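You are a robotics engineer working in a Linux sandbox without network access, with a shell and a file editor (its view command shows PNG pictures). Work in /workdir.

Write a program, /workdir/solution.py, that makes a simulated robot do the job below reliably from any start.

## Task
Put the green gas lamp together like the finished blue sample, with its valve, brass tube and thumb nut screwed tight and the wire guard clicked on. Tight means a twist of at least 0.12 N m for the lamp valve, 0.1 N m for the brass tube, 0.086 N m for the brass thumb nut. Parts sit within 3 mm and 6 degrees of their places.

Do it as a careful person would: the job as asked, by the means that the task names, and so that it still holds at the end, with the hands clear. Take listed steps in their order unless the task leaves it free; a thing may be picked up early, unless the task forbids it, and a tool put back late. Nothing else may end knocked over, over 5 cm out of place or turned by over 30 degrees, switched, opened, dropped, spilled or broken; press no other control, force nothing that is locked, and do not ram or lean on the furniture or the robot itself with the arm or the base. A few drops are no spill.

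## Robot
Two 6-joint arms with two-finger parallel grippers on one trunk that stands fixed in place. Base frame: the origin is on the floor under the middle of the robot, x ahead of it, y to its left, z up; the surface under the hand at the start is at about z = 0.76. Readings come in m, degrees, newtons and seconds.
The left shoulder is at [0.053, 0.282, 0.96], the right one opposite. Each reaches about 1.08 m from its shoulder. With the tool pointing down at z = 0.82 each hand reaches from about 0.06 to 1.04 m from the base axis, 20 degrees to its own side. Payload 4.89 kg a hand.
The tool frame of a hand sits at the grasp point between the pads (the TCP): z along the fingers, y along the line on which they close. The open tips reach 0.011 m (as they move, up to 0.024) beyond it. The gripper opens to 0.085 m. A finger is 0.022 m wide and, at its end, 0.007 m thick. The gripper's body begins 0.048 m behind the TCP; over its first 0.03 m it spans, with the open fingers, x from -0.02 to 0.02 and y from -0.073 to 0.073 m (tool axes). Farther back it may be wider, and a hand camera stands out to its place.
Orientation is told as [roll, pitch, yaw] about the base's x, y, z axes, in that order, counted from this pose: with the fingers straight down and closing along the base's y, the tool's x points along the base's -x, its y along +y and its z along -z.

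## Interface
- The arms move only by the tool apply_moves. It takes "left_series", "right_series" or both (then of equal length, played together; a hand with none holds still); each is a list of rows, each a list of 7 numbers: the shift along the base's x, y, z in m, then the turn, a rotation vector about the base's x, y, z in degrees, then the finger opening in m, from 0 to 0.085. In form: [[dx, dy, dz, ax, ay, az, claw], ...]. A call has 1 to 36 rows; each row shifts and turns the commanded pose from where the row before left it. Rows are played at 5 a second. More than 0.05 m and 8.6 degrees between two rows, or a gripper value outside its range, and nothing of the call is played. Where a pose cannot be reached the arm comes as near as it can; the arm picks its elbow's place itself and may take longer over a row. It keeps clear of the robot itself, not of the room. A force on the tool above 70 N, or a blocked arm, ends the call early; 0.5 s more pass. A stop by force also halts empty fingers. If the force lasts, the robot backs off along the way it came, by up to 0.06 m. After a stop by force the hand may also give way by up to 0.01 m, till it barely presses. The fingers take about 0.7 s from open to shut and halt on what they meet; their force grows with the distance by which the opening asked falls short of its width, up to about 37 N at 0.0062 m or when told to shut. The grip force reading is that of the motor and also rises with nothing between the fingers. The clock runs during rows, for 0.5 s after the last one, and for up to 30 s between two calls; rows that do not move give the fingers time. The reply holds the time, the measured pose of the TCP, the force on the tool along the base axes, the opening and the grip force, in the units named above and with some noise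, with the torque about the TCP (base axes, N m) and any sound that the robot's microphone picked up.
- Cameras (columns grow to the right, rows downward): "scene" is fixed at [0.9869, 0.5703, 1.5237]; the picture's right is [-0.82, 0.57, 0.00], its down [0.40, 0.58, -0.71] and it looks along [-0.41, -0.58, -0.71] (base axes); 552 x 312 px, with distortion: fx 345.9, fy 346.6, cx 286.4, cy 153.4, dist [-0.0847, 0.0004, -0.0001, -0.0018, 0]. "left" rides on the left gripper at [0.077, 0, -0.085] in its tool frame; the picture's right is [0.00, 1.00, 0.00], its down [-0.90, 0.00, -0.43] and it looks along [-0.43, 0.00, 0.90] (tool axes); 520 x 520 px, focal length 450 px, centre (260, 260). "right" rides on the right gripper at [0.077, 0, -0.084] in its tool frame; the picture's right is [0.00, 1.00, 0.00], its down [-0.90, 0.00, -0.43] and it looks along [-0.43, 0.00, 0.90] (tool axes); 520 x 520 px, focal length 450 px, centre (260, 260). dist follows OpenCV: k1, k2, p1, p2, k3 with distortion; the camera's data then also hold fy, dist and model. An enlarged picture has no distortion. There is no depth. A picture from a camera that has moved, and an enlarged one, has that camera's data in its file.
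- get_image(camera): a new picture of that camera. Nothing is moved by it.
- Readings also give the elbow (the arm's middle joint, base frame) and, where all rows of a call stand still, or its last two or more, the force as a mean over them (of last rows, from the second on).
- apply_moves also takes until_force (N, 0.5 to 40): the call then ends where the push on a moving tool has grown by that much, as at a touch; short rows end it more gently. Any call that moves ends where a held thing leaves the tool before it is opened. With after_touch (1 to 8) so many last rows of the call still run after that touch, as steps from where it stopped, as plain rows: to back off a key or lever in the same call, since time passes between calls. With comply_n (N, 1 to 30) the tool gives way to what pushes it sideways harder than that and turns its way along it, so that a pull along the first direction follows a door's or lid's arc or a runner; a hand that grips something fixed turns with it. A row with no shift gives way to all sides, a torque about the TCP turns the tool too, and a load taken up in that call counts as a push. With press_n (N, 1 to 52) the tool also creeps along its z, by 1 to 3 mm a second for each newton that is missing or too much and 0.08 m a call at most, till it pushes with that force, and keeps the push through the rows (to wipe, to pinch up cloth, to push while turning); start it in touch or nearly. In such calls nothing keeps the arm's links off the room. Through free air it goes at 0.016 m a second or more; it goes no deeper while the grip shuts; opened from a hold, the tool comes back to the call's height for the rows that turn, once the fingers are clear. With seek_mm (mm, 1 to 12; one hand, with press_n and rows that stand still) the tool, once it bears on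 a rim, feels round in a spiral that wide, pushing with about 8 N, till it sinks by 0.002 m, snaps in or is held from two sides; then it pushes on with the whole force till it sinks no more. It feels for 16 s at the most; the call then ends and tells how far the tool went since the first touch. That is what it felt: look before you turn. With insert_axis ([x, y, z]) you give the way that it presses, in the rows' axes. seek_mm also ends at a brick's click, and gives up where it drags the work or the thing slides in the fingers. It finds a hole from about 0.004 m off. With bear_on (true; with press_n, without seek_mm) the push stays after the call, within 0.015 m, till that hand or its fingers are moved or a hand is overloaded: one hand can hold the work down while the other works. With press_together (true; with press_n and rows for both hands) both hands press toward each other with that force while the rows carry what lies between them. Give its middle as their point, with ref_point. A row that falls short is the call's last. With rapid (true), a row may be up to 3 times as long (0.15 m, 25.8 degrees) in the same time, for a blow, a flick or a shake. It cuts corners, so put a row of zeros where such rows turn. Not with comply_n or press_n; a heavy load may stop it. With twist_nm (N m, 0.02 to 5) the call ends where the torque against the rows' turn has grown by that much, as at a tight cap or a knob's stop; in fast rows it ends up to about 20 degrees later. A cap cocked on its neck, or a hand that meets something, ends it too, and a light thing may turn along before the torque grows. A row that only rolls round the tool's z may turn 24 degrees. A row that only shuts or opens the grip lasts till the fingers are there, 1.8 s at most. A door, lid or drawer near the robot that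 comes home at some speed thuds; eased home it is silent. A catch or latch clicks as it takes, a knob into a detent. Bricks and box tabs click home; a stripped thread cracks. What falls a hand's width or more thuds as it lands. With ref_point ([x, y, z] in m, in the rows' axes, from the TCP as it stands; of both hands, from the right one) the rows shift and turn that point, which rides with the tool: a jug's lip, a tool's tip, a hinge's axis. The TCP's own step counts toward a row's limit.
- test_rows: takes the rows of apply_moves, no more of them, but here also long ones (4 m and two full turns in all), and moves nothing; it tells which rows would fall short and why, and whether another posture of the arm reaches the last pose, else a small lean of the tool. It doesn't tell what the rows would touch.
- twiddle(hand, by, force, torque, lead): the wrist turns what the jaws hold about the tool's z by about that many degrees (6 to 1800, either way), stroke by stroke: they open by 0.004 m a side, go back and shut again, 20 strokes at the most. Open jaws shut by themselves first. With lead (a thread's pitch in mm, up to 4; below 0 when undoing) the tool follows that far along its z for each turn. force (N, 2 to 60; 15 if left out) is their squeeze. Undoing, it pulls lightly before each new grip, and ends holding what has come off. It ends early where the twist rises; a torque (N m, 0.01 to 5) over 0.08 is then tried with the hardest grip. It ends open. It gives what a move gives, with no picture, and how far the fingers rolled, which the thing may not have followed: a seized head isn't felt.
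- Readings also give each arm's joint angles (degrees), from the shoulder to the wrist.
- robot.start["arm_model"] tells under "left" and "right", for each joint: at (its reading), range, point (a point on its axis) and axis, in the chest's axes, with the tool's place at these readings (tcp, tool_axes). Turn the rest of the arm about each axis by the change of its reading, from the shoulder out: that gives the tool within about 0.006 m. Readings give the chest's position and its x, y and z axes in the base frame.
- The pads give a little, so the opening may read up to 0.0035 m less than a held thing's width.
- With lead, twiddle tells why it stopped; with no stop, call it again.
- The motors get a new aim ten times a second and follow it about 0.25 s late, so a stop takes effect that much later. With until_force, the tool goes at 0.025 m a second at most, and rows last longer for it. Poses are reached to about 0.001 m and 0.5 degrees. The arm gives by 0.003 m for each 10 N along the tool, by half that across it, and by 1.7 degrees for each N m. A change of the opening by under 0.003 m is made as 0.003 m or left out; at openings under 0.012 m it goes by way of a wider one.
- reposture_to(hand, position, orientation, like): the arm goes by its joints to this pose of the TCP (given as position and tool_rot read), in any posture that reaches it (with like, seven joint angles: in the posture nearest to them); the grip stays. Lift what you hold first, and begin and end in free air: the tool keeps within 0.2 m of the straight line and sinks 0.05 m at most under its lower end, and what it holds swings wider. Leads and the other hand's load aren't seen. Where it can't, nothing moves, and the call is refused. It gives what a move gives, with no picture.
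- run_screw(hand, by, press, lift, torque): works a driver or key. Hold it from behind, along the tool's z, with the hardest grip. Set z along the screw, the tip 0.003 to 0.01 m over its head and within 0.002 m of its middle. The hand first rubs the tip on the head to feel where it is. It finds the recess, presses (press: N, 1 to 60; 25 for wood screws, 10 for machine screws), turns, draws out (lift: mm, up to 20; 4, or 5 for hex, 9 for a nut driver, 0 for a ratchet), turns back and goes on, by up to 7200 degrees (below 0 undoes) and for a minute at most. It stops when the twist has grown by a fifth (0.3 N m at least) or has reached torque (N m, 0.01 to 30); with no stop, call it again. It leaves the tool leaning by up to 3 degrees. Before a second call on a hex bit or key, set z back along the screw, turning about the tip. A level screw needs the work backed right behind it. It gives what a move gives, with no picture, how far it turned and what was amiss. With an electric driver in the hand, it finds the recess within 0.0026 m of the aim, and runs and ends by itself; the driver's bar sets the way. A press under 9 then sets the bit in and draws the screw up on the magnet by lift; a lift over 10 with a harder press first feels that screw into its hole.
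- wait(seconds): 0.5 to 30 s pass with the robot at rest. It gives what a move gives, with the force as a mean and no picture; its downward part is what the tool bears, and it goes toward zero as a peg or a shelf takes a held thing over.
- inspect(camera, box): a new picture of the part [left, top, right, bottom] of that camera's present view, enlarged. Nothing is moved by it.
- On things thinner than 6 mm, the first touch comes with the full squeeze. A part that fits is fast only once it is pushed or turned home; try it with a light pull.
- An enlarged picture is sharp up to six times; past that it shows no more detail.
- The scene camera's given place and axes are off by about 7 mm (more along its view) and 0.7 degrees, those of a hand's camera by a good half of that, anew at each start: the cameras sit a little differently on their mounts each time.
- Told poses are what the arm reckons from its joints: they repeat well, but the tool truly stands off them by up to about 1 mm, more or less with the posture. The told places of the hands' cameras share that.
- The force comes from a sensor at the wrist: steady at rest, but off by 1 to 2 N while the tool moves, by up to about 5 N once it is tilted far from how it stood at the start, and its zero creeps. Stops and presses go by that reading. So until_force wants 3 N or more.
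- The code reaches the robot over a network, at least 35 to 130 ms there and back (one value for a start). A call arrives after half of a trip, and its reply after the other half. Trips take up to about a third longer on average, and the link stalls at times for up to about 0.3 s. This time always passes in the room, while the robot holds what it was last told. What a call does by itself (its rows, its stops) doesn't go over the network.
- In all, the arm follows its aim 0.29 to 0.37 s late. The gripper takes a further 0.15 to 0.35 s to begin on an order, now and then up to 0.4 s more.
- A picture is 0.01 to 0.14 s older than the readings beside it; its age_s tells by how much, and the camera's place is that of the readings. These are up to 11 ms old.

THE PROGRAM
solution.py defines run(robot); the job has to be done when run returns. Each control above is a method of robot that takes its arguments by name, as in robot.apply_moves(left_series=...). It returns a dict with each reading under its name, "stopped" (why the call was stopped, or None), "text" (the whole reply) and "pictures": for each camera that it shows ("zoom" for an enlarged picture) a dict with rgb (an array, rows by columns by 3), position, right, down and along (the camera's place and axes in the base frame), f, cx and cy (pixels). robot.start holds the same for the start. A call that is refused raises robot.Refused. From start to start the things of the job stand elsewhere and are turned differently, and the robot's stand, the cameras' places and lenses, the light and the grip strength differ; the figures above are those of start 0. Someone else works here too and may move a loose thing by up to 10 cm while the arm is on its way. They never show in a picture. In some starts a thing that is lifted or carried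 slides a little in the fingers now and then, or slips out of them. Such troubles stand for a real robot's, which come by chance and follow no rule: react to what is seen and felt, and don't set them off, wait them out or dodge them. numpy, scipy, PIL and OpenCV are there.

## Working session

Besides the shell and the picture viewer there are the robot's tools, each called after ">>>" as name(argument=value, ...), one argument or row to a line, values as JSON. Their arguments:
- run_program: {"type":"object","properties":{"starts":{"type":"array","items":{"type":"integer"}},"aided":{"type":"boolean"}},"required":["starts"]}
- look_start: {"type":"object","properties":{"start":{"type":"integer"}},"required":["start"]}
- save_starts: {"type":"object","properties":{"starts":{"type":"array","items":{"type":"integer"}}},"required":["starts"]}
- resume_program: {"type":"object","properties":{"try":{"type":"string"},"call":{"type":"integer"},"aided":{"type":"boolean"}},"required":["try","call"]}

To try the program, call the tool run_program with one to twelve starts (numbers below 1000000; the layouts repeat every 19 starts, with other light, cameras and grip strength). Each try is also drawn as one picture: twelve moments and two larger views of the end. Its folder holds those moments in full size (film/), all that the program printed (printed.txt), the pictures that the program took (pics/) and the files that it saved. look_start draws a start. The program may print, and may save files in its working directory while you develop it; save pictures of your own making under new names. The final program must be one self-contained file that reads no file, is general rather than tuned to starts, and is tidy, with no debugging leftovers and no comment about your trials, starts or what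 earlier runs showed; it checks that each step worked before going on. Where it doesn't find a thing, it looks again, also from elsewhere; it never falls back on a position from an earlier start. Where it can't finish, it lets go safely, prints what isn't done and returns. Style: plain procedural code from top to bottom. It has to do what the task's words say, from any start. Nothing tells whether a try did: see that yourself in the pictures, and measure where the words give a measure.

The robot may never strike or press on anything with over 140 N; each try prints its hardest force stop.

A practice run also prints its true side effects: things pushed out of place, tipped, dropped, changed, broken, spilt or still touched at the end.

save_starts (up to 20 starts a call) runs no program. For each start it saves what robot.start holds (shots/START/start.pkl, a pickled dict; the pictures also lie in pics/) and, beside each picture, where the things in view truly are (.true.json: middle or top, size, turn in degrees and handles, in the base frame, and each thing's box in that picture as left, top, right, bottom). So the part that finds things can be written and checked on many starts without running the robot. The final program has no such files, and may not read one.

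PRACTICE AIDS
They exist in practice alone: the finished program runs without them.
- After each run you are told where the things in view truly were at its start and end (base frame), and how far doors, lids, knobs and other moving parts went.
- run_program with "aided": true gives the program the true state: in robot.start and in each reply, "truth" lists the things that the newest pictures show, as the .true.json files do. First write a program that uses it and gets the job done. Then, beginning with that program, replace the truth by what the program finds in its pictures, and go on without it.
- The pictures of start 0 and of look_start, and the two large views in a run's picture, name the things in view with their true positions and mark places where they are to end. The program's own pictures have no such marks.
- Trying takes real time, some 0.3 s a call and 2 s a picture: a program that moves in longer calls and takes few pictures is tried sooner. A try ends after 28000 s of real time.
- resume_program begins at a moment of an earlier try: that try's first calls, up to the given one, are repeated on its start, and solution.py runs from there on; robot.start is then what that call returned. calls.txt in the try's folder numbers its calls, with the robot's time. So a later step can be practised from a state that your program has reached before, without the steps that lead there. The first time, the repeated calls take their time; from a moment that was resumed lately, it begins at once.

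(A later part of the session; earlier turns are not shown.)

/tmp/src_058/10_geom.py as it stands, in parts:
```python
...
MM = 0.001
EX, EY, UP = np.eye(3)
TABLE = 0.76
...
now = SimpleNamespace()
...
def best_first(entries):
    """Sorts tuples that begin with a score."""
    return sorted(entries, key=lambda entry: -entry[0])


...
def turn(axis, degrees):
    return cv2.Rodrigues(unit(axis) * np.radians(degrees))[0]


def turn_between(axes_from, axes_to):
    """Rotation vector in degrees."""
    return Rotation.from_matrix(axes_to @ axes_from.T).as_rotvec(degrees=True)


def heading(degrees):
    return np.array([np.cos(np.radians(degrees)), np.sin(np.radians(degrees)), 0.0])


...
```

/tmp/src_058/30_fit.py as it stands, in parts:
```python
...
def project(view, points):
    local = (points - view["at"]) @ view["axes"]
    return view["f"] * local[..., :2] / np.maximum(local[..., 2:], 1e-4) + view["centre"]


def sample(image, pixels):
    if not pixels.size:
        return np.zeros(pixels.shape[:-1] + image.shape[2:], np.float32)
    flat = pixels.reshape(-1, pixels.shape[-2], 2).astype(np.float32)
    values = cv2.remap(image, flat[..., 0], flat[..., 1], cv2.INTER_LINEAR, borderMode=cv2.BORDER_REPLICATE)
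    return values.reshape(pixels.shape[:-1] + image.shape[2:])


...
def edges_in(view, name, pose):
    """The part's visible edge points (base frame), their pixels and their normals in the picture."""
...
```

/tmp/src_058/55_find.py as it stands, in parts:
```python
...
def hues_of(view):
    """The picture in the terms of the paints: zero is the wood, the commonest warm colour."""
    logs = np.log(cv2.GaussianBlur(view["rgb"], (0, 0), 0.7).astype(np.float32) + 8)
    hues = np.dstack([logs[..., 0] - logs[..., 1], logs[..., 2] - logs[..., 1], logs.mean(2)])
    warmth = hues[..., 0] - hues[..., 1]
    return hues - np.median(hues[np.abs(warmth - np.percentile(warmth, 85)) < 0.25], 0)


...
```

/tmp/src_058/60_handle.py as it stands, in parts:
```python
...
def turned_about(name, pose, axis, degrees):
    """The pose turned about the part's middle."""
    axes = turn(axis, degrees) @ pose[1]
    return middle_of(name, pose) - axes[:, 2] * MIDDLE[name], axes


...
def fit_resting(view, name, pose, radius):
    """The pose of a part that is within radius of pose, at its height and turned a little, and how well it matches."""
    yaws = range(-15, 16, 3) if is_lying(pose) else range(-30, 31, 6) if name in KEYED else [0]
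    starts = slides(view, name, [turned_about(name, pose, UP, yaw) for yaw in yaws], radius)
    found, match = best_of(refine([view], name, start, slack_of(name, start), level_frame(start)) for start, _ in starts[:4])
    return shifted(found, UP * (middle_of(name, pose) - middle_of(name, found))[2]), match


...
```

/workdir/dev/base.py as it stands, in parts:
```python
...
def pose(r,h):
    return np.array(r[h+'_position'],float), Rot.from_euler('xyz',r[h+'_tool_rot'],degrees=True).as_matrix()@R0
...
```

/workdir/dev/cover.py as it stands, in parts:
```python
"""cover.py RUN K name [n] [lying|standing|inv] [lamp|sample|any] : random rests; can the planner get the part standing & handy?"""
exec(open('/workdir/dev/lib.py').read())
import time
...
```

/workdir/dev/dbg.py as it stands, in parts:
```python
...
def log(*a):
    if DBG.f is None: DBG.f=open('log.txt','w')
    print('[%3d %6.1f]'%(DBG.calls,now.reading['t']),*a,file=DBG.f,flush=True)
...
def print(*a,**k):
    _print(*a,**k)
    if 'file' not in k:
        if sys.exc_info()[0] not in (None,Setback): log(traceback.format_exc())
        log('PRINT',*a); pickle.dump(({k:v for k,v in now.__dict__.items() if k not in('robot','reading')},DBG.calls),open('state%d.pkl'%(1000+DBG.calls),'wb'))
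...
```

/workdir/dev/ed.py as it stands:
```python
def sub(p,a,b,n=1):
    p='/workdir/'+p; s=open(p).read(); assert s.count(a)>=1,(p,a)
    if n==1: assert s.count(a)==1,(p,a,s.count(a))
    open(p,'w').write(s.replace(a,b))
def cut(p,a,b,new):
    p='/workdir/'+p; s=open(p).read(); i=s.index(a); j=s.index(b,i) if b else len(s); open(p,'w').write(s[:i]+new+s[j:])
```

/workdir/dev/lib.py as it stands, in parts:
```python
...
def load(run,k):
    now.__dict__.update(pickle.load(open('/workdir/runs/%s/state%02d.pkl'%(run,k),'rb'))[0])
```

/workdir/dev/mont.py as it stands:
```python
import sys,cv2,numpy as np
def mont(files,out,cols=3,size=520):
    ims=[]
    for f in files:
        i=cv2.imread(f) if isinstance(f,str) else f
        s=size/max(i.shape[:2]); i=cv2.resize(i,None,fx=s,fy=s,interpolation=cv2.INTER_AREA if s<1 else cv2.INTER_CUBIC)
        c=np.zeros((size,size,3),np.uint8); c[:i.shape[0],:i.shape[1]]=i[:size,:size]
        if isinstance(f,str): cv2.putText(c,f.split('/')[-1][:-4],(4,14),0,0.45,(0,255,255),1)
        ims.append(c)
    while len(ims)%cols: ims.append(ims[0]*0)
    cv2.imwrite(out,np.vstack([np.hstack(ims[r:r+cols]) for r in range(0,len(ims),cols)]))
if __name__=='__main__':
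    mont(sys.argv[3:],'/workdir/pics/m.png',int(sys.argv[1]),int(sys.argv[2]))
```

```bash
cd /workdir; grep -n -A14 "STEP 15" runs/058_start119/log.txt | cut -c1-260 | head -40; diff /tmp/src_057/60_handle.py src/60_handle.py
```

```text
11c11
< SIDE_GRIPS = dict(valve=[(45.5, 3, 13, -40, 55)], tube=[(17, 3, 6, -40, 55)], burner=[(22, 2, 6, -40, 30)],
---
> SIDE_GRIPS = dict(valve=[(32, 3, 13, -40, 55)], tube=[(17, 3, 6, -40, 55)], burner=[(22, 2, 6, -40, 30)],
43c43,44
<     aside = across * np.sign(across @ pose[1][:, 0]) * 0.0068 if name == "valve" else 0
---
>     knob = max(abs(across @ pose[1][:, 0]) * 28.5 + abs(over @ pose[1][:, 0]) * 7.5 - 16, 0) if name == "valve" else 0
>     aside = across * np.sign(across @ pose[1][:, 0]) * knob / 2 * MM
50,51c51,52
<                 at = tip - z * tip_length(size * MM), np.stack([cross(y, z), y, z], 1)
<                 yield size * MM, compose(invert(at), pose)
---
>                 at = tip - z * tip_length((size + knob) * MM), np.stack([cross(y, z), y, z], 1)
>                 yield (size + knob) * MM, compose(invert(at), pose)
91a93,97
> def way_in(pose):
>     """Poses on the last stretch of the tool's way to pose, its two ends first."""
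>     return [backed(pose, by) for by in (0, 0.07, 0.056, 0.042, 0.028, 0.014)]
> 
> 
104a111,121
> def viewpoints(point, lean, distance, screens):
>     """(hand, yaw, pose) from where a hand's camera has the point in the middle of its picture, the easiest first."""
>     around, options = posts(), []
>     for hand, yaw in product(SIDE, range(-180, 180, 10)):
>         axes = tool_axes(yaw, lean)
>         at = point - axes @ (now.mount[hand][0] + now.mount[hand][1][:, 2] * distance), axes
>         if clearance(hand, at, 0.085, around) > 0.02 and sight(hand, at, point, screens) > 0.02:
>             options.append((now.chance.uniform(0, 0.003 * now.setbacks) - strain(hand, at) - 0.005 * now.parked[hand], hand, yaw, at))
>     return [option[1:] for option in best_first(options)]
> 
> 
108c125
<     for other in (at, backed(at, 0.07), shifted(at, UP * 0.04)):
---
>     for other in way_in(at) + [shifted(at, UP * 0.04)]:
162,166c179,180
< def measure(hand, name, pose, radius=0.01):
<     """The exact pose of a part that is near pose, from an enlarged picture."""
<     if name == "cartridge":
<         return measure(hand, "nipple", pose, radius)
<     view = close_view(hand, name, pose, radius)
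---
> def fit_closely(view, name, pose, radius):
>     """Like fit_resting, but the part may also be the other way round, and the valve's knob anywhere."""
172,173c186,196
<     if name == "valve" and not is_lying(pose) and match < 0.55:
<         found, match = best_of(fit_resting(view, name, turned_about(name, pose, UP, yaw), radius) for yaw in range(0, 360, 60))
---
>     if name == "valve":
>         spun = slides(view, name, [turned_about(name, found, found[1][:, 2], spin) for spin in range(0, 360, 8)], 0.003)
>         found, match = best_of([(found, match + 0.02)] + [fit_resting(view, name, start, 0.003) for start, _ in spun[:2]])
>     return found, match
> 
> 
> def measure(hand, name, pose, radius=0.01):
>     """The exact pose of a part that is near pose, from an enlarged picture."""
>     if name == "cartridge":
>         return measure(hand, "nipple", pose, radius)
>     found, match = fit_closely(close_view(hand, name, pose, radius), name, pose, radius)
249,250c272,273
<     room = min(clearance(hand, backed(at, by), size + SPARE, posts(name)) for by in (0, back))
<     if room < 0.002 or np.linalg.norm(turn_between(planned[1], pose[1])) > 35:
---
>     room = min(clearance(hand, other, size + SPARE, posts(name)) for other in way_in(at))
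>     if room < 0.002 or np.linalg.norm(turn_between(planned[1], pose[1])) > 35 or abs(at[1][2, 1]) > 0.12:
```

```bash
cd /workdir && grep -n -B14 -A8 "guard has slipped" runs/058_start108/log.txt | cut -c1-300; cat dev/lib.py
```

```text
193-[322  870.7]     feel False left [-0.09 -0.1   0.09]
194-[323  870.7]    o065 shows_at guard True [0.6751 0.3421 0.7936] d [0.2 0.1 0.1] [-0.  0.  0.] m 0.83 0.83 0.37 0.43 cpu 0.6 true [0.658, 0.289, 0.786] tilt 97
195-[325  876.0]   pick -> True w 64.4
196-[325  876.0]   set_down [0.66  0.295 0.76 ] tilt 0 head -150
197-[328  882.7]   o066 check_hold guard True m [0.79 0.79 0.76 0.49 0.48] moved [-0.1 -0.2  0.3] rot [-0.1  0.2 -0. ] held [-15.2  -0.2  15.4] fit [0.6588 0.295  0.7942] true [0.659, 0.295, 0.85] tilt 0
198-[330  886.3]      apply_moves l {'until_force': 4} [0.665, 0.298, 0.7811] yaw 30.2 F [2.8, 1.5, -0.7] T [-0.17, 0.34, 0.05] w 0.0644 stopped in row 12 (left hand): TOUCH; the commanded pose now
199-[330  889.2]     feel True left [ 0.25 -0.01 12.81]
200-[333  892.6]    o067 shows_at boss True [0.6586 0.2942 0.7608] d [0.6 0.3 0.8] [-1.  1. -0.] m 0.70 0.62 0.61 0.56 cpu 0.2 
201-[333  892.6]   pick left guard [0.66  0.295 0.76 ] tilt 0 head -150 lean 0
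202-[336  898.6]    o068 measure guard  [0.66   0.2952 0.761 ] d [0.  0.2 1. ] [-0.  0. -0.] m 0.80 0.54 0.57 0.52 cpu 1.3 true [0.66, 0.295, 0.817] tilt 0
203-[338  905.2]     feel False left [0.38 0.23 0.26]
204-[339  905.2]    o069 shows_at boss True [0.6597 0.2955 0.7606] d [-0.2  0.1  0.6] [0. 0. 0.] m 0.82 0.82 0.79 0.54 cpu 0.2 
205-[341  909.1]   pick -> True w 17.6
206-[342  909.1]      apply_moves l {} [0.6937, 0.2038, 0.9211] yaw -0.3 F [-0.3, 0.3, -0.7] T [0.0, -0.05, 0.02] w 0.0 stopped in row 6 (left hand): the held thing left the tool; the commanded pose is now the measured one
207:[342  910.8] PRINT Setback: the guard has slipped out of the fingers.
208-[342  910.8]   empty_hands 
209-[343  910.8]      apply_moves l {} [0.6937, 0.2037, 0.9211] yaw -0.3 F [-0.2, 0.2, -0.8] T [0.01, -0.02, 0.01] w 0.0 heard: thud, thud
210-[344  912.1]      apply_moves l {} [0.6932, 0.2037, 1.1492] yaw -0.3 F [-0.1, 0.0, -0.7] T [0.04, -0.01, 0.02] w 0.0 heard: thud
211-[354  933.9]   table [ 0.59   1.155 -0.655  0.395] sample [ 845 -290] | cartridge [760   1] | valve [760   1] err 6 | holder [760   1] err 1 | tube [760   1] err 1 | burner [760   1] err 0 | mantle [760   1] err 0 | glass [760   1] err 1 | hood [757 168] err 0 | nut [ 645 -158] err 0
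212-[363  982.1]   table [ 0.59   1.155 -0.68   0.395] sample [ 845 -290] | cartridge [760   1] | valve [760   1] err 6 | holder [760   1] err 1 | tube [760   1] err 1 | burner [760   1] err 0 | mantle [760   1] err 0 | glass [760   1] err 1 | hood [757 168] err 0 | nut [ 645 -158] err 0
213-[366 1021.8]    o070 look_closer guard [ 1.011 -0.139  0.76 ] tilt 0 head 15 -> [ 1.013 -0.149  0.76 ] tilt 0 head 46 m 0.16 true [-0.13, 1.204, 0.026]
214-[375 1042.8]   table [ 0.59   1.155 -0.765  0.395] sample [ 845 -290] | cartridge [760   1] | valve [760   1] err 6 | holder [760   1] err 1 | tube [760   1] err 1 | burner [760   1] err 0 | mantle [760   1] err 0 | glass [760   1] err 1 | hood [757 168] err 0 | nut [ 645 -158] err 0
215-[378 1078.5]    o071 measure boss  [ 0.7571 -0.0023  0.8945] d [-3.3 -3.2 -0.1] [ 0. -0.  0.] m 0.22 0.06 0.05 cpu 0.3 
import glob,pickle,sys
exec(''.join(open(f).read() for f in sorted(glob.glob('/workdir/src/*.py'))))
np.set_printoptions(precision=4,suppress=True,linewidth=200)
def load(run,k):
    now.__dict__.update(pickle.load(open('/workdir/runs/%s/state%02d.pkl'%(run,k),'rb'))[0])
```

```bash
cd /workdir && for s in 119 102 118; do echo == $s; grep -n -B7 -m2 "fingers met" runs/058_start$s/log.txt | cut -c1-260; done
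```

```text
== 119
43-[ 88  239.5]   pick left valve [0.609 0.027 0.776] tilt 90 head -25 lean 20
44-[ 93  284.1]    o021 measure valve  [0.6086 0.0262 0.7756] d [-0.5 -0.8 -0.3] [-89.  42.  -1.] m 0.82 0.83 0.79 0.74 0.33 0.35 0.43 0.38  cpu 4.3 true [0.631, 0.023, 0.774] tilt 90
45-[ 93  284.1]   pick -> False w 59.1
46-[ 93  284.1]   pick left valve [0.609 0.026 0.776] tilt 90 head -26 lean 0
47-[ 96  296.4]    o022 measure valve  [0.6086 0.0263 0.7755] d [ 0.   0.1 -0.4] [0. 0. 0.] m 0.87 0.85 0.86 0.65 0.32 0.20 0.21 0.28  cpu 5.1 true [0.631, 0.023, 0.774] tilt 90
48-[ 98  303.7]      apply_moves l {'until_force': 5} [0.6212, 0.0203, 0.7971] yaw -26.0 F [-0.9, 0.0, 1.0] T [0.06, -0.17, 0.0] w 0.046 stopped in row 10 (left hand): TOUCH; the commanded pose now
49-[ 98  306.3]     feel True left [-0.01  0.11 11.96]
50:[ 98  306.3] PRINT Setback: the fingers met something on their way to the valve.
--
54-[109  330.0]   pick left valve [0.609 0.027 0.776] tilt 90 head -24 lean 20
55-[114  375.6]    o023 measure valve  [0.6087 0.0267 0.7757] d [-1.  -0.8 -0.2] [-59.  28.  -2.] m 0.80 0.80 0.65 0.48 0.37 0.35 0.41 0.38  cpu 5.0 true [0.631, 0.023, 0.774] tilt 90
56-[114  375.6]   pick -> False w 59.1
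57-[114  375.6]   pick left valve [0.609 0.027 0.776] tilt 90 head -26 lean 0
58-[117  389.7]    o024 measure valve  [0.6088 0.0263 0.7758] d [ 0.1 -0.4 -0.1] [-35.  17.  -0.] m 0.84 0.86 0.84 0.66 0.33 0.23 0.22 0.38  cpu 5.6 true [0.631, 0.023, 0.774] tilt 90
59-[119  397.4]      apply_moves l {'until_force': 5} [0.6212, 0.0204, 0.7962] yaw -25.8 F [-1.1, -0.5, 1.4] T [0.08, -0.12, -0.01] w 0.046 stopped in row 11 (left hand): TOUCH; the commanded pose now
60-[119  400.1]     feel True left [-0.17  0.26 11.12]
61:[119  400.1] PRINT Setback: the fingers met something on their way to the valve.
== 102
43-[ 88  232.7]   pick right valve [0.631 0.033 0.776] tilt 90 head -23 lean 40
44-[ 92  274.0]    o021 measure valve  [0.6305 0.0343 0.7759] d [-1.2  0.4  0. ] [-71.  32.  -2.] m 0.74 0.70 0.71 0.30 0.27 0.35 0.34 0.31  cpu 4.3 true [0.654, 0.03, 0.774] tilt 90
45-[ 92  274.0]   pick -> False w 58.9
46-[ 92  274.0]   pick right valve [0.631 0.034 0.776] tilt 90 head -25 lean 20
47-[ 96  290.1]    o022 measure valve  [0.6309 0.0345 0.7756] d [ 0.4  0.2 -0.3] [-21.  10.  -0.] m 0.81 0.81 0.80 0.28 0.22 0.48 0.35 0.28  cpu 4.4 true [0.654, 0.03, 0.774] tilt 90
48-[ 98  296.6]      apply_moves r {'until_force': 5} [0.6522, 0.0244, 0.7964] yaw 155.3 F [-1.0, 1.3, 0.7] T [-0.19, -0.14, 0.05] w 0.0461 stopped in row 10 (right hand): TOUCH; the commanded pose no
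49-[ 98  299.1]     feel True left [ 2.12 -0.74  7.85]
50:[ 98  299.1] PRINT Setback: the fingers met something on their way to the valve.
--
54-[109  325.8]   pick right valve [0.631 0.034 0.776] tilt 90 head -23 lean 20
55-[114  372.2]    o023 measure valve  [0.6303 0.0336 0.7759] d [-0.4 -0.1  0.1] [-86.  36.  -0.] m 0.73 0.70 0.72 0.38 0.30 0.27 0.27 0.28  cpu 4.3 true [0.653, 0.03, 0.774] tilt 90
56-[114  372.2]   pick -> False w 60.0
57-[114  372.2]   pick right valve [0.63  0.034 0.776] tilt 90 head -23 lean 20
58-[117  380.6]    o024 measure valve  [0.6304 0.0336 0.7758] d [0.1 0.  0.1] [ 8. -3. -0.] m 0.77 0.76 0.76 0.29 0.38 0.42 0.38 0.36  cpu 4.5 true [0.653, 0.03, 0.774] tilt 90
59-[119  387.4]      apply_moves r {'until_force': 5} [0.6515, 0.0238, 0.7967] yaw 157.3 F [-1.5, 1.7, 1.2] T [-0.12, -0.22, 0.05] w 0.0481 stopped in row 10 (right hand): TOUCH; the commanded pose no
60-[119  390.0]     feel True left [ 2.04 -0.55  8.54]
61:[119  390.0] PRINT Setback: the fingers met something on their way to the valve.
== 118
66-[105  300.2]   pick right valve [ 0.671 -0.238  0.776] tilt 89 head -45 lean 19
67-[108  308.0]    o025 measure valve  [ 0.671  -0.2378  0.7754] d [ 0.1  0.2 -0.3] [-6.  6. -0.] m 0.80 0.81 0.81 0.34 0.37 0.39 0.40 0.41  cpu 4.5 true [0.691, -0.248, 0.774] tilt 90
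68-[108  308.0]   pick -> False w 45.6
69-[108  308.0]   pick right valve [ 0.671 -0.238  0.776] tilt 89 head -45 lean 19
70-[110  315.1]    o026 measure valve  [ 0.671  -0.2378  0.7753] d [-0.  -0.1 -0.4] [ 17. -17.   0.] m 0.80 0.80 0.80 0.31 0.34 0.36 0.37 0.46  cpu 4.4 true [0.691, -0.248, 0.774] tilt 90
71-[112  321.9]      apply_moves r {'until_force': 5} [0.6885, -0.255, 0.7979] yaw 135.5 F [1.0, -0.4, 1.0] T [0.07, 0.11, 0.03] w 0.0456 stopped in row 10 (right hand): TOUCH; the commanded pose no
72-[112  324.4]     feel True left [ 2.44 -2.24  8.52]
73:[112  324.4] PRINT Setback: the fingers met something on their way to the valve.
--
77-[123  351.1]   pick right valve [ 0.671 -0.238  0.776] tilt 90 head -42 lean 20
78-[128  397.0]    o027 measure valve  [ 0.6709 -0.2374  0.7756] d [-0.1 -0.2 -0.1] [-56.  51.  -1.] m 0.66 0.68 0.47 0.34 0.27 0.37 0.30 0.35  cpu 4.6 true [0.691, -0.248, 0.774] tilt 90
79-[128  397.0]   pick -> False w 59.2
80-[128  397.0]   pick right valve [ 0.671 -0.237  0.776] tilt 89 head -43 lean 19
81-[131  405.4]    o028 measure valve  [ 0.6708 -0.2377  0.7758] d [-0.1 -0.3  0.1] [ 1. -1. -0.] m 0.81 0.82 0.83 0.38 0.38 0.32 0.45 0.40  cpu 4.8 true [0.691, -0.248, 0.774] tilt 90
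82-[133  412.6]      apply_moves r {'until_force': 5} [0.6878, -0.2537, 0.7979] yaw 136.7 F [1.1, 0.3, 2.6] T [-0.04, 0.11, 0.05] w 0.0464 stopped in row 11 (right hand): TOUCH; the commanded pose no
83-[133  415.4]     feel True left [ 1.69 -1.18  8.52]
84:[133  415.4] PRINT Setback: the fingers met something on their way to the valve.
```

```bash
cd /workdir && python3 dev/mont.py 3 420 runs/058_start119/o021_valve.jpg runs/058_start119/o022_valve.jpg runs/058_start119/o024_valve.jpg runs/058_start102/o021_valve.jpg runs/058_start102/o022_valve.jpg runs/058_start118/o026_valve.jpg
```

```text
(no output)
```

View /workdir/pics/m.png

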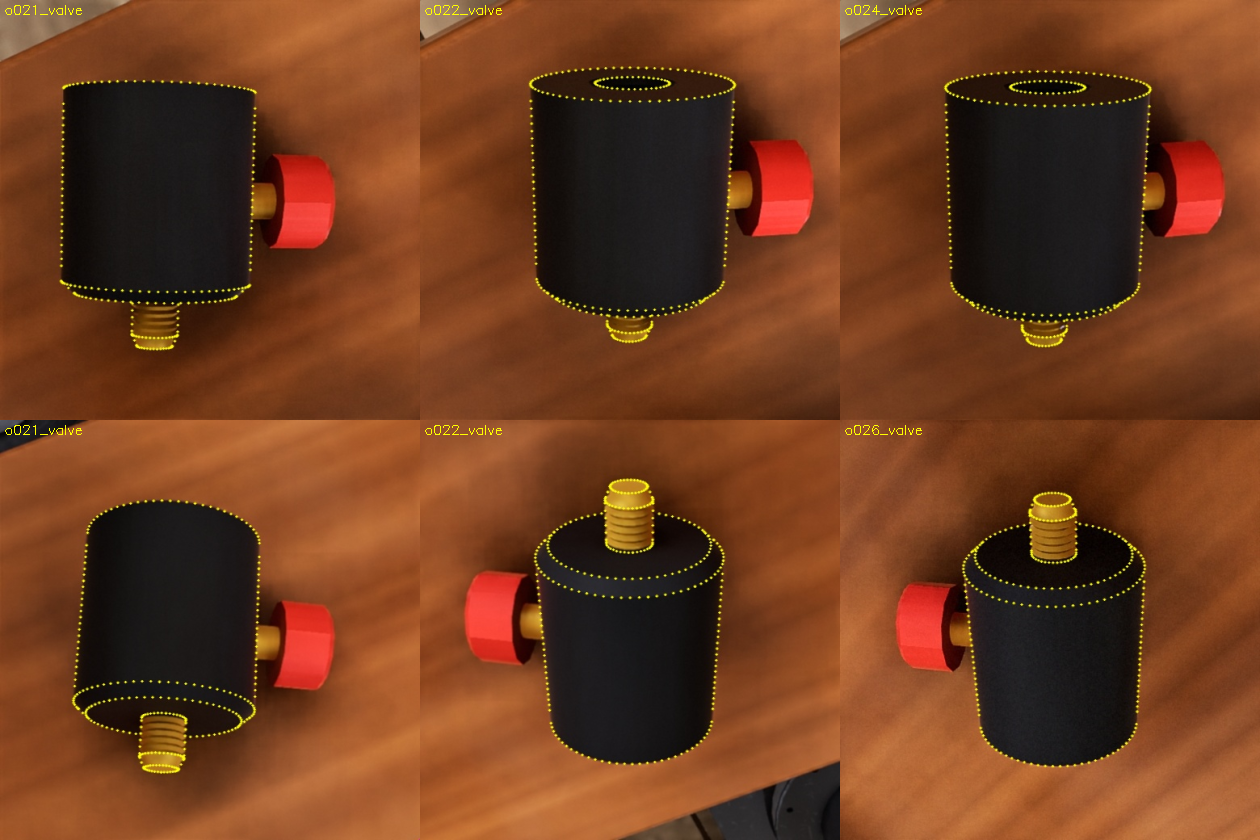

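```bash
cd /workdir && ls runs/058_start119/pics | head -8; ls runs/058_start119/pics | wc -l; cat runs/058_start119/pics/$(ls runs/058_start119/pics | grep zoom.json | tail -1); echo; tail -5 runs/058_start119/calls.txt | cut -c1-200; grep -h "measure valve" runs/058_start1{08,14}/log.txt | cut -c1-230; cat dev/ed.py
```

```text
000_left.json
000_left.png
000_right.json
000_right.png
000_scene.json
000_scene.png
004_left.json
004_left.png
128
{"position": [0.5887, 0.0347, 0.9294], "right": [0.4354, 0.9002, 0.0033], "down": [0.8119, -0.3942, 0.4305], "along": [0.3888, -0.1848, -0.9026], "f": 1211.0, "cx": 231.7, "cy": 463.4, "age_s": 0.107}
206 782.4 s apply_moves
207 785.1 s apply_moves
208 787.4 s apply_moves
209 792.9 s apply_moves
210 793.1 s get_image
[121  337.5]    o028 measure valve  [ 0.6894 -0.3698  0.7758] d [ 2.7 -1.2 -0. ] [-1.  0.  8.] m 0.76 0.62 0.75 0.78 0.30 0.50 0.30 0.52  cpu 4.2 true [0.674, -0.385, 0.774] tilt 90
[143  420.8]    o030 measure valve  [ 0.6963 -0.3662  0.76  ] d [ 0.5 -0.1 -0. ] [ -0.  -0. -17.] m 0.74 0.61 0.60 0.58 0.74 0.61 0.61 0.60  cpu 3.8 true [0.698, -0.372, 0.781] tilt 0
[142  403.2]    o032 measure valve  [ 0.7684 -0.237   0.7758] d [-0.6  1.3 -0. ] [-2.  0.  1.] m 0.85 0.82 0.55 0.39 0.36 0.59 0.41 0.56  cpu 4.2 true [0.748, -0.246, 0.774] tilt 90
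[158  443.3]    o036 measure valve  [ 0.6749 -0.4842  0.76  ] d [-0.1  0.8  0. ] [-0.  0.  0.] m 0.70 0.56 0.57 0.54 0.70 0.55 0.57 0.54  cpu 3.6 true [0.67, -0.488, 0.781] tilt 0
[195  573.1]    o043 measure valve  [ 0.6752 -0.4854  0.76  ] d [-0.8  0.3  0. ] [-0. -0.  0.] m 0.75 0.67 0.59 0.55 0.74 0.67 0.65 0.56  cpu 3.3 true [0.669, -0.486, 0.781] tilt 0
[221  667.3]    o046 measure valve  [ 0.8267 -0.4281  0.7757] d [-0.4  1.  -0.2] [1. 1. 0.] m 0.83 0.83 0.82 0.32 0.33 0.59 0.56 0.31  cpu 3.9 true [0.81, -0.443, 0.774] tilt 90
[237  705.1]    o050 measure valve  [ 0.8251 -0.4402  0.7598] d [ 0.1 -0.2 -0.2] [-0. -0. -0.] m 0.74 0.64 0.62 0.54 0.74 0.58 0.55 0.55  cpu 3.5 true [0.819, -0.441, 0.781] tilt 0
def sub(p,a,b,n=1):
    p='/workdir/'+p; s=open(p).read(); assert s.count(a)>=1,(p,a)
    if n==1: assert s.count(a)==1,(p,a,s.count(a))
    open(p,'w').write(s.replace(a,b))
def cut(p,a,b,new):
    p='/workdir/'+p; s=open(p).read(); i=s.index(a); j=s.index(b,i) if b else len(s); open(p,'w').write(s[:i]+new+s[j:])
```

```bash
cd /workdir && PYTHONPATH=dev python3 - <<'E'
from ed import *
cut('src/60_handle.py','    if name == "valve":\n        spun','    return found, match\n\n\ndef measure','''    return fit_resting(view, name, knob_on_red(view, found), 0.003) if name == "valve" else (found, match)
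''')
sub('src/60_handle.py','''(found, match)
    return found, match


def measure''','''(found, match)


def measure''')
sub('src/60_handle.py','def fit_closely(','''def knob_on_red(view, pose):
    """The valve's pose turned about its own axis so that its knob covers the red in the picture."""
    red, options = (hues_of(view)[..., 0] > 0.4).astype(np.float32), []
    knob = np.array([(x, *(heading(a)[:2] * 7 + [0, 17.7])) for x in (21, 28) for a in range(0, 360, 20)]) * MM
    for spin in range(-180, 180, 4):
        at, axes = turned_about("valve", pose, pose[1][:, 2], spin)
        points = knob @ axes.T + at
        if points[:, 2].min() > TABLE - MM:
            options.append((sample(red, project(view, points)).mean() - 0.001 * abs(spin), (at, axes)))
    return best_first(options)[0][1]


def fit_closely(''')
E
grep -n -A22 "^def knob_on_red" src/60_handle.py
cat > dev/knob.py <<'E'
"""knob.py GLOB : refit the valve's close views with wrong starting spins"""
exec(open('/workdir/dev/lib.py').read())
import re,json,os
out=[]
for run in sorted(glob.glob('/workdir/runs/'+sys.argv[1])):
    now.__dict__.update(pickle.load(open(run+'/state06.pkl','rb'))[0]); L=open(run+'/log.txt').read().split('\n'); seen=0
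    for i,l in enumerate(L):
        m=re.match(r'\[\s*(\d+).*measure valve\s+\[(.*?)\]',l); p=re.search(r'pick (\w+) valve .* tilt (\d+) head (-?\d+)',L[i-1])
        if not (m and p) or seen>=int(sys.argv[2]): continue
        seen+=1; at=np.array(m[2].split(),float); tilt,head=int(p[2]),int(p[3])
        f=run+'/pics/%03d_zoom'%int(m[1])
        if not os.path.exists(f+'.json'): print('no',f); continue
        j=json.load(open(f+'.json')); rgb=cv2.imread(f+'.png')[:,:,::-1].copy()
        v=dict(at=np.array(j['position']),axes=np.stack([j['right'],j['down'],j['along']],1),f=j['f'],centre=np.array([j['cx'],j['cy']])-.5,rgb=rgb,image=np.log(rgb.astype(np.float32)+30),tool=(np.zeros(3),np.eye(3)),opening=0,fingers=np.zeros((520,520),np.float32),screened=np.zeros((520,520),np.float32))
        res=[]
        for roll in ((78,130,180,-130,-78) if tilt>20 else (0,20,100,200,-60)):
            ax=turn(UP,head)@(turn(EY,90) if tilt>20 else np.eye(3))@turn(UP,roll)
            q,mt=fit_closely(v,'valve',(at,ax),0.012)
            r=turn_between(np.eye(3),(turn(UP,head)@(turn(EY,90) if tilt>20 else np.eye(3))).T@q[1])[2]
            res.append('%4.0f/%.2f'%(r,mt))
        img=rgb[:,:,::-1].copy()
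        for px in edges_in(v,'valve',q)[1]: cv2.circle(img,tuple(np.round(px).astype(int)),1,(0,255,255),-1)
        cv2.putText(img,run[-3:]+' '+m[1],(5,25),0,.9,(0,255,255),2); out.append(cv2.resize(img,(260,260),interpolation=cv2.INTER_AREA))
        print(run[-12:],m[1],tilt,' '.join(res),flush=True)
while len(out)%6: out.append(out[0]*0)
cv2.imwrite('/workdir/pics/m.png',np.vstack([np.hstack(out[i:i+6]) for i in range(0,len(out),6)]))
E
timeout 560 python3 dev/knob.py '058_start*' 2
```

```text
179:def knob_on_red(view, pose):
180-    """The valve's pose turned about its own axis so that its knob covers the red in the picture."""
181-    red, options = (hues_of(view)[..., 0] > 0.4).astype(np.float32), []
182-    knob = np.array([(x, *(heading(a)[:2] * 7 + [0, 17.7])) for x in (21, 28) for a in range(0, 360, 20)]) * MM
183-    for spin in range(-180, 180, 4):
184-        at, axes = turned_about("valve", pose, pose[1][:, 2], spin)
185-        points = knob @ axes.T + at
186-        if points[:, 2].min() > TABLE - MM:
187-            options.append((sample(red, project(view, points)).mean() - 0.001 * abs(spin), (at, axes)))
188-    return best_first(options)[0][1]
189-
190-
191-def fit_closely(view, name, pose, radius):
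192-    """Like fit_resting, but the part may also be the other way round, and the valve's knob anywhere."""
193-    found, match = fit_resting(view, name, pose, radius)
194-    if name in (END_GRIPS if is_lying(pose) else UPSET) and pose[0][2] < TABLE + 0.04:
195-        reverse, rival = fit_resting(view, name, flipped(name, found), radius)
196-        if rival > match + (-0.04 if is_upset(pose) else 0.04):
197-            found, match = reverse, rival
198-    return fit_resting(view, name, knob_on_red(view, found), 0.003) if name == "valve" else (found, match)
199-
200-
201-def measure(hand, name, pose, radius=0.01):Traceback (most recent call last):
  File "/workdir/dev/knob.py", line 6, in <module>
    now.__dict__.update(pickle.load(open(run+'/state06.pkl','rb'))[0]); L=open(run+'/log.txt').read().split('\n'); seen=0
                                    ~~~~^^^^^^^^^^^^^^^^^^^^^^^^^
FileNotFoundError: [Errno 2] No such file or directory: '/workdir/runs/058_start102/state06.pkl'
```

View /workdir/pics/m.png

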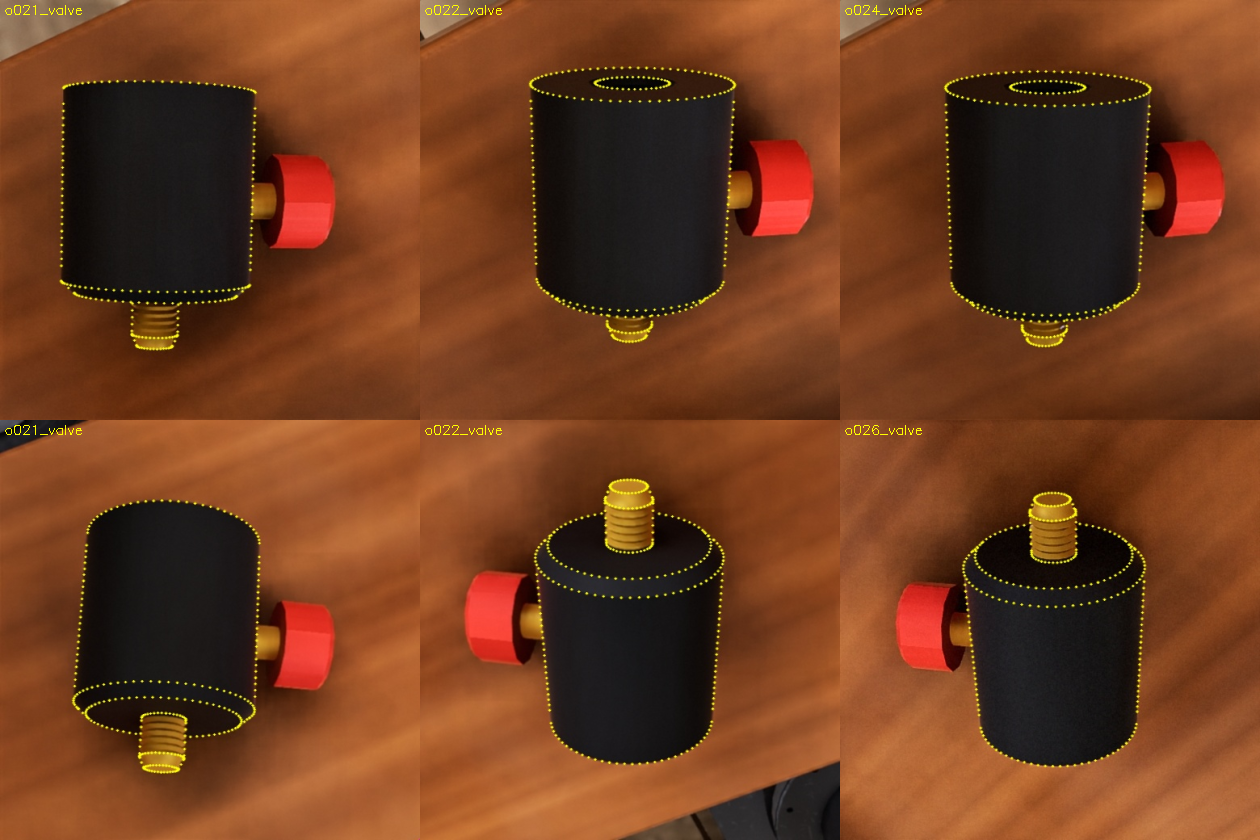

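```bash
cd /workdir && sed -i "s/state06.pkl/state05.pkl/" dev/knob.py && timeout 570 python3 dev/knob.py '058_start*' 2
```

```text
058_start102 92 90   76/0.00  126/0.00  174/0.00 -126/0.00  -76/0.00
no /workdir/runs/058_start102/pics/096_zoom
no /workdir/runs/058_start107/pics/111_zoom
no /workdir/runs/058_start107/pics/126_zoom
058_start108 121 90   76/0.00  126/0.00  174/0.00 -126/0.00  -76/0.00
no /workdir/runs/058_start108/pics/143_zoom
058_start113 92 90   76/0.00  126/0.00  174/0.00 -126/0.00  -76/0.00
no /workdir/runs/058_start113/pics/189_zoom
no /workdir/runs/058_start114/pics/142_zoom
no /workdir/runs/058_start114/pics/158_zoom
no /workdir/runs/058_start115/pics/199_zoom
no /workdir/runs/058_start115/pics/202_zoom
058_start116 92 90   76/0.00  126/0.00  174/0.00 -126/0.00  -76/0.00
058_start116 140 0  -60/0.00  -40/0.00   40/0.00  140/0.00 -120/0.00
no /workdir/runs/058_start117/pics/105_zoom
no /workdir/runs/058_start117/pics/121_zoom
no /workdir/runs/058_start118/pics/105_zoom
no /workdir/runs/058_start118/pics/108_zoom
058_start119 93 90   76/0.00  126/0.00  174/0.00 -126/0.00  -76/0.00
058_start119 96 90   76/0.00  126/0.00  174/0.00 -126/0.00  -76/0.00
no /workdir/runs/058_start120/pics/121_zoom
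no /workdir/runs/058_start120/pics/124_zoom
no /workdir/runs/058_start121/pics/092_zoom
058_start121 96 90   76/0.00  126/0.00  174/0.00 -126/0.00  -76/0.00
```

View /workdir/pics/m.png

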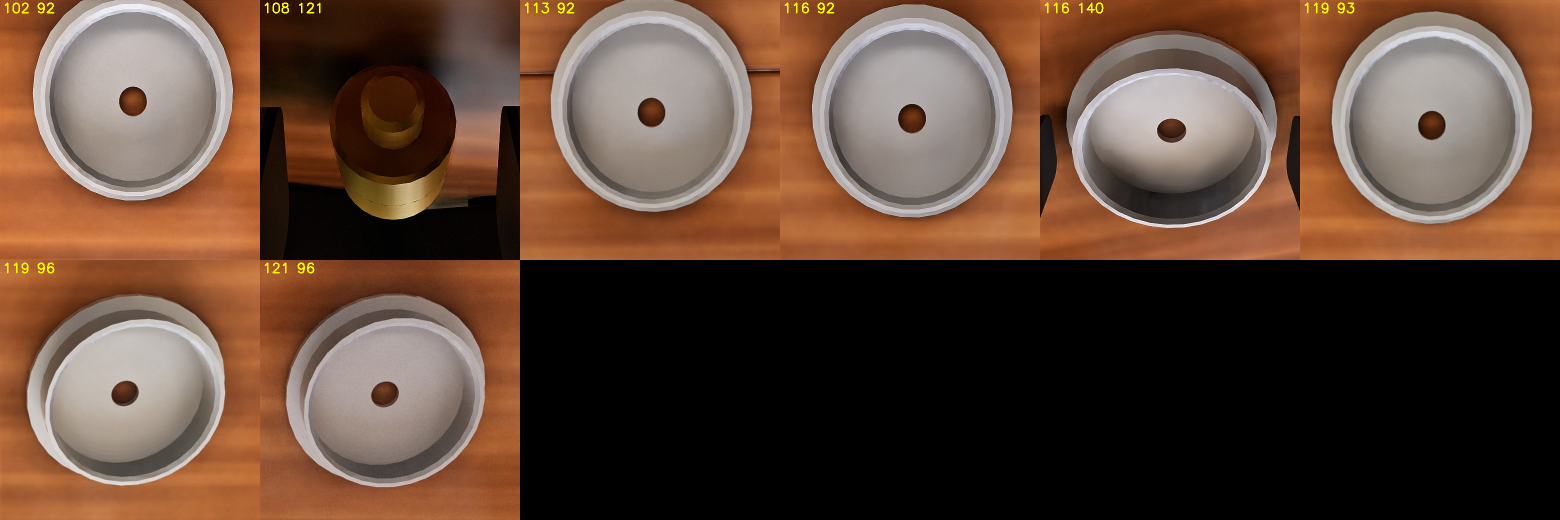

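```bash
cd /workdir && grep -c inspect runs/058_start119/calls.txt; ls runs/058_start119/pics | grep -c zoom.png; grep -c inspect runs/058_start114/calls.txt; ls runs/058_start114/pics | grep -c zoom.png; ls runs/058_start119/pics | grep png | tr '\n' ' '; grep -E "inspect|get_image" runs/058_start119/calls.txt | awk '{printf "%s%s ",$1,substr($4,1,1)}'
```

```text
32
32
108
108
000_left.png 000_right.png 000_scene.png 004_left.png 006_left.png 010_right.png 013_right.png 028_zoom.png 032_zoom.png 034_zoom.png 037_zoom.png 041_zoom.png 044_zoom.png 049_zoom.png 052_zoom.png 055_zoom.png 059_zoom.png 073_zoom.png 077_zoom.png 080_zoom.png 082_zoom.png 086_zoom.png 089_zoom.png 093_zoom.png 096_zoom.png 098_zoom.png 102_zoom.png 104_left.png 107_left.png 110_right.png 113_right.png 119_zoom.png 123_zoom.png 130_left.png 132_left.png 135_right.png 138_right.png 144_zoom.png 148_zoom.png 155_left.png 157_left.png 160_right.png 162_right.png 168_zoom.png 171_zoom.png 178_left.png 180_left.png 183_right.png 186_right.png 192_zoom.png 198_zoom.png 204_right.png 206_right.png 211_left.png 213_left.png 218_zoom.png 224_zoom.png 230_right.png 232_right.png 236_left.png 238_left.png 243_zoom.png 246_zoom.png 251_scene.png 3g 5g 8g 10g 20i 23i 25i 27i 30i 33i 36i 39i 41i 44i 55i 58i 60i 62i 65i 68i 71i 74i 76i 79i 81g 83g 86g 88g 93i 96i 102g 104g 107g 109g 114i 117i 123g 125g 128g 130g 135i 138i 144g 146g 149g 151g 156i 161i 167g 169g 173g 175g 179i 184i 190g 192g 196g 198g 202i 205i 210g 
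```

```bash
cd /workdir && PYTHONPATH=dev python3 - <<'E'
from ed import *
sub('dev/knob.py',"f=run+'/pics/%03d_zoom'%int(m[1])","f=sorted(glob.glob(run+'/pics/*_zoom.png'))[[int(c.split()[0]) for c in open(run+'/calls.txt') if 'inspect' in c].index(int(m[1]))][:-4]")
E
timeout 570 python3 dev/knob.py '058_start*' 2
```

```text
058_start102 92 90   81/0.55   80/0.57   80/0.58   80/0.56   80/0.57
058_start102 96 90   83/0.44   83/0.46   83/0.45   81/0.45   81/0.45
058_start107 111 90   80/0.84   80/0.83   80/0.83   80/0.84   80/0.83
058_start107 126 90   78/0.87   78/0.86   78/0.86   78/0.86   78/0.86
058_start108 121 90   81/0.55   81/0.58   81/0.57   81/0.54   81/0.55
058_start108 143 0  -18/0.36  -16/0.36  -38/0.35  -18/0.36  -16/0.37
058_start113 92 90   79/0.77   79/0.77   79/0.77   79/0.77   79/0.78
058_start113 189 0    4/0.51    4/0.52    4/0.52    4/0.53    4/0.51
058_start114 142 90   73/0.46   74/0.43   74/0.43   72/0.42   74/0.45
058_start114 158 0    1/0.41    1/0.40   -0/0.38    1/0.40   -0/0.38
058_start115 199 90   80/0.73   80/0.71   80/0.72   80/0.73   80/0.72
058_start115 202 90   80/0.63   80/0.60   80/0.65   80/0.62   80/0.63
058_start116 92 90   79/0.71   79/0.72   79/0.72   79/0.72   79/0.71
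058_start116 140 0   -0/0.63   -0/0.62   -0/0.62   -0/0.63   -0/0.62
058_start117 105 90   79/0.78   79/0.78   79/0.77   79/0.79   79/0.79
058_start117 121 0    0/0.61    0/0.60    0/0.61    0/0.59   -0/0.59
058_start118 105 90   79/0.79   79/0.79   79/0.79   79/0.80   79/0.81
058_start118 108 89   80/0.76   79/0.77   79/0.76   79/0.77   79/0.77
058_start119 93 90   80/0.48   71/0.41   69/0.42   80/0.50   72/0.41
058_start119 96 90   76/0.45   75/0.43   76/0.44   76/0.45   76/0.44
058_start120 121 90   79/0.83   78/0.80   76/0.74   75/0.72   79/0.82
058_start120 124 89   76/0.74   79/0.80   79/0.81   76/0.74   75/0.68
058_start121 92 90   79/0.84   79/0.83   79/0.84   79/0.84   79/0.84
058_start121 96 90   81/0.60   82/0.61   81/0.59   81/0.58   82/0.60
```

View /workdir/pics/m.png

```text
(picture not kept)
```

```bash
cd /workdir; python3 dev/build.py dbg; rm -rf /tmp/src_059; cp -r src /tmp/src_059
```

```text
2091 lines
```

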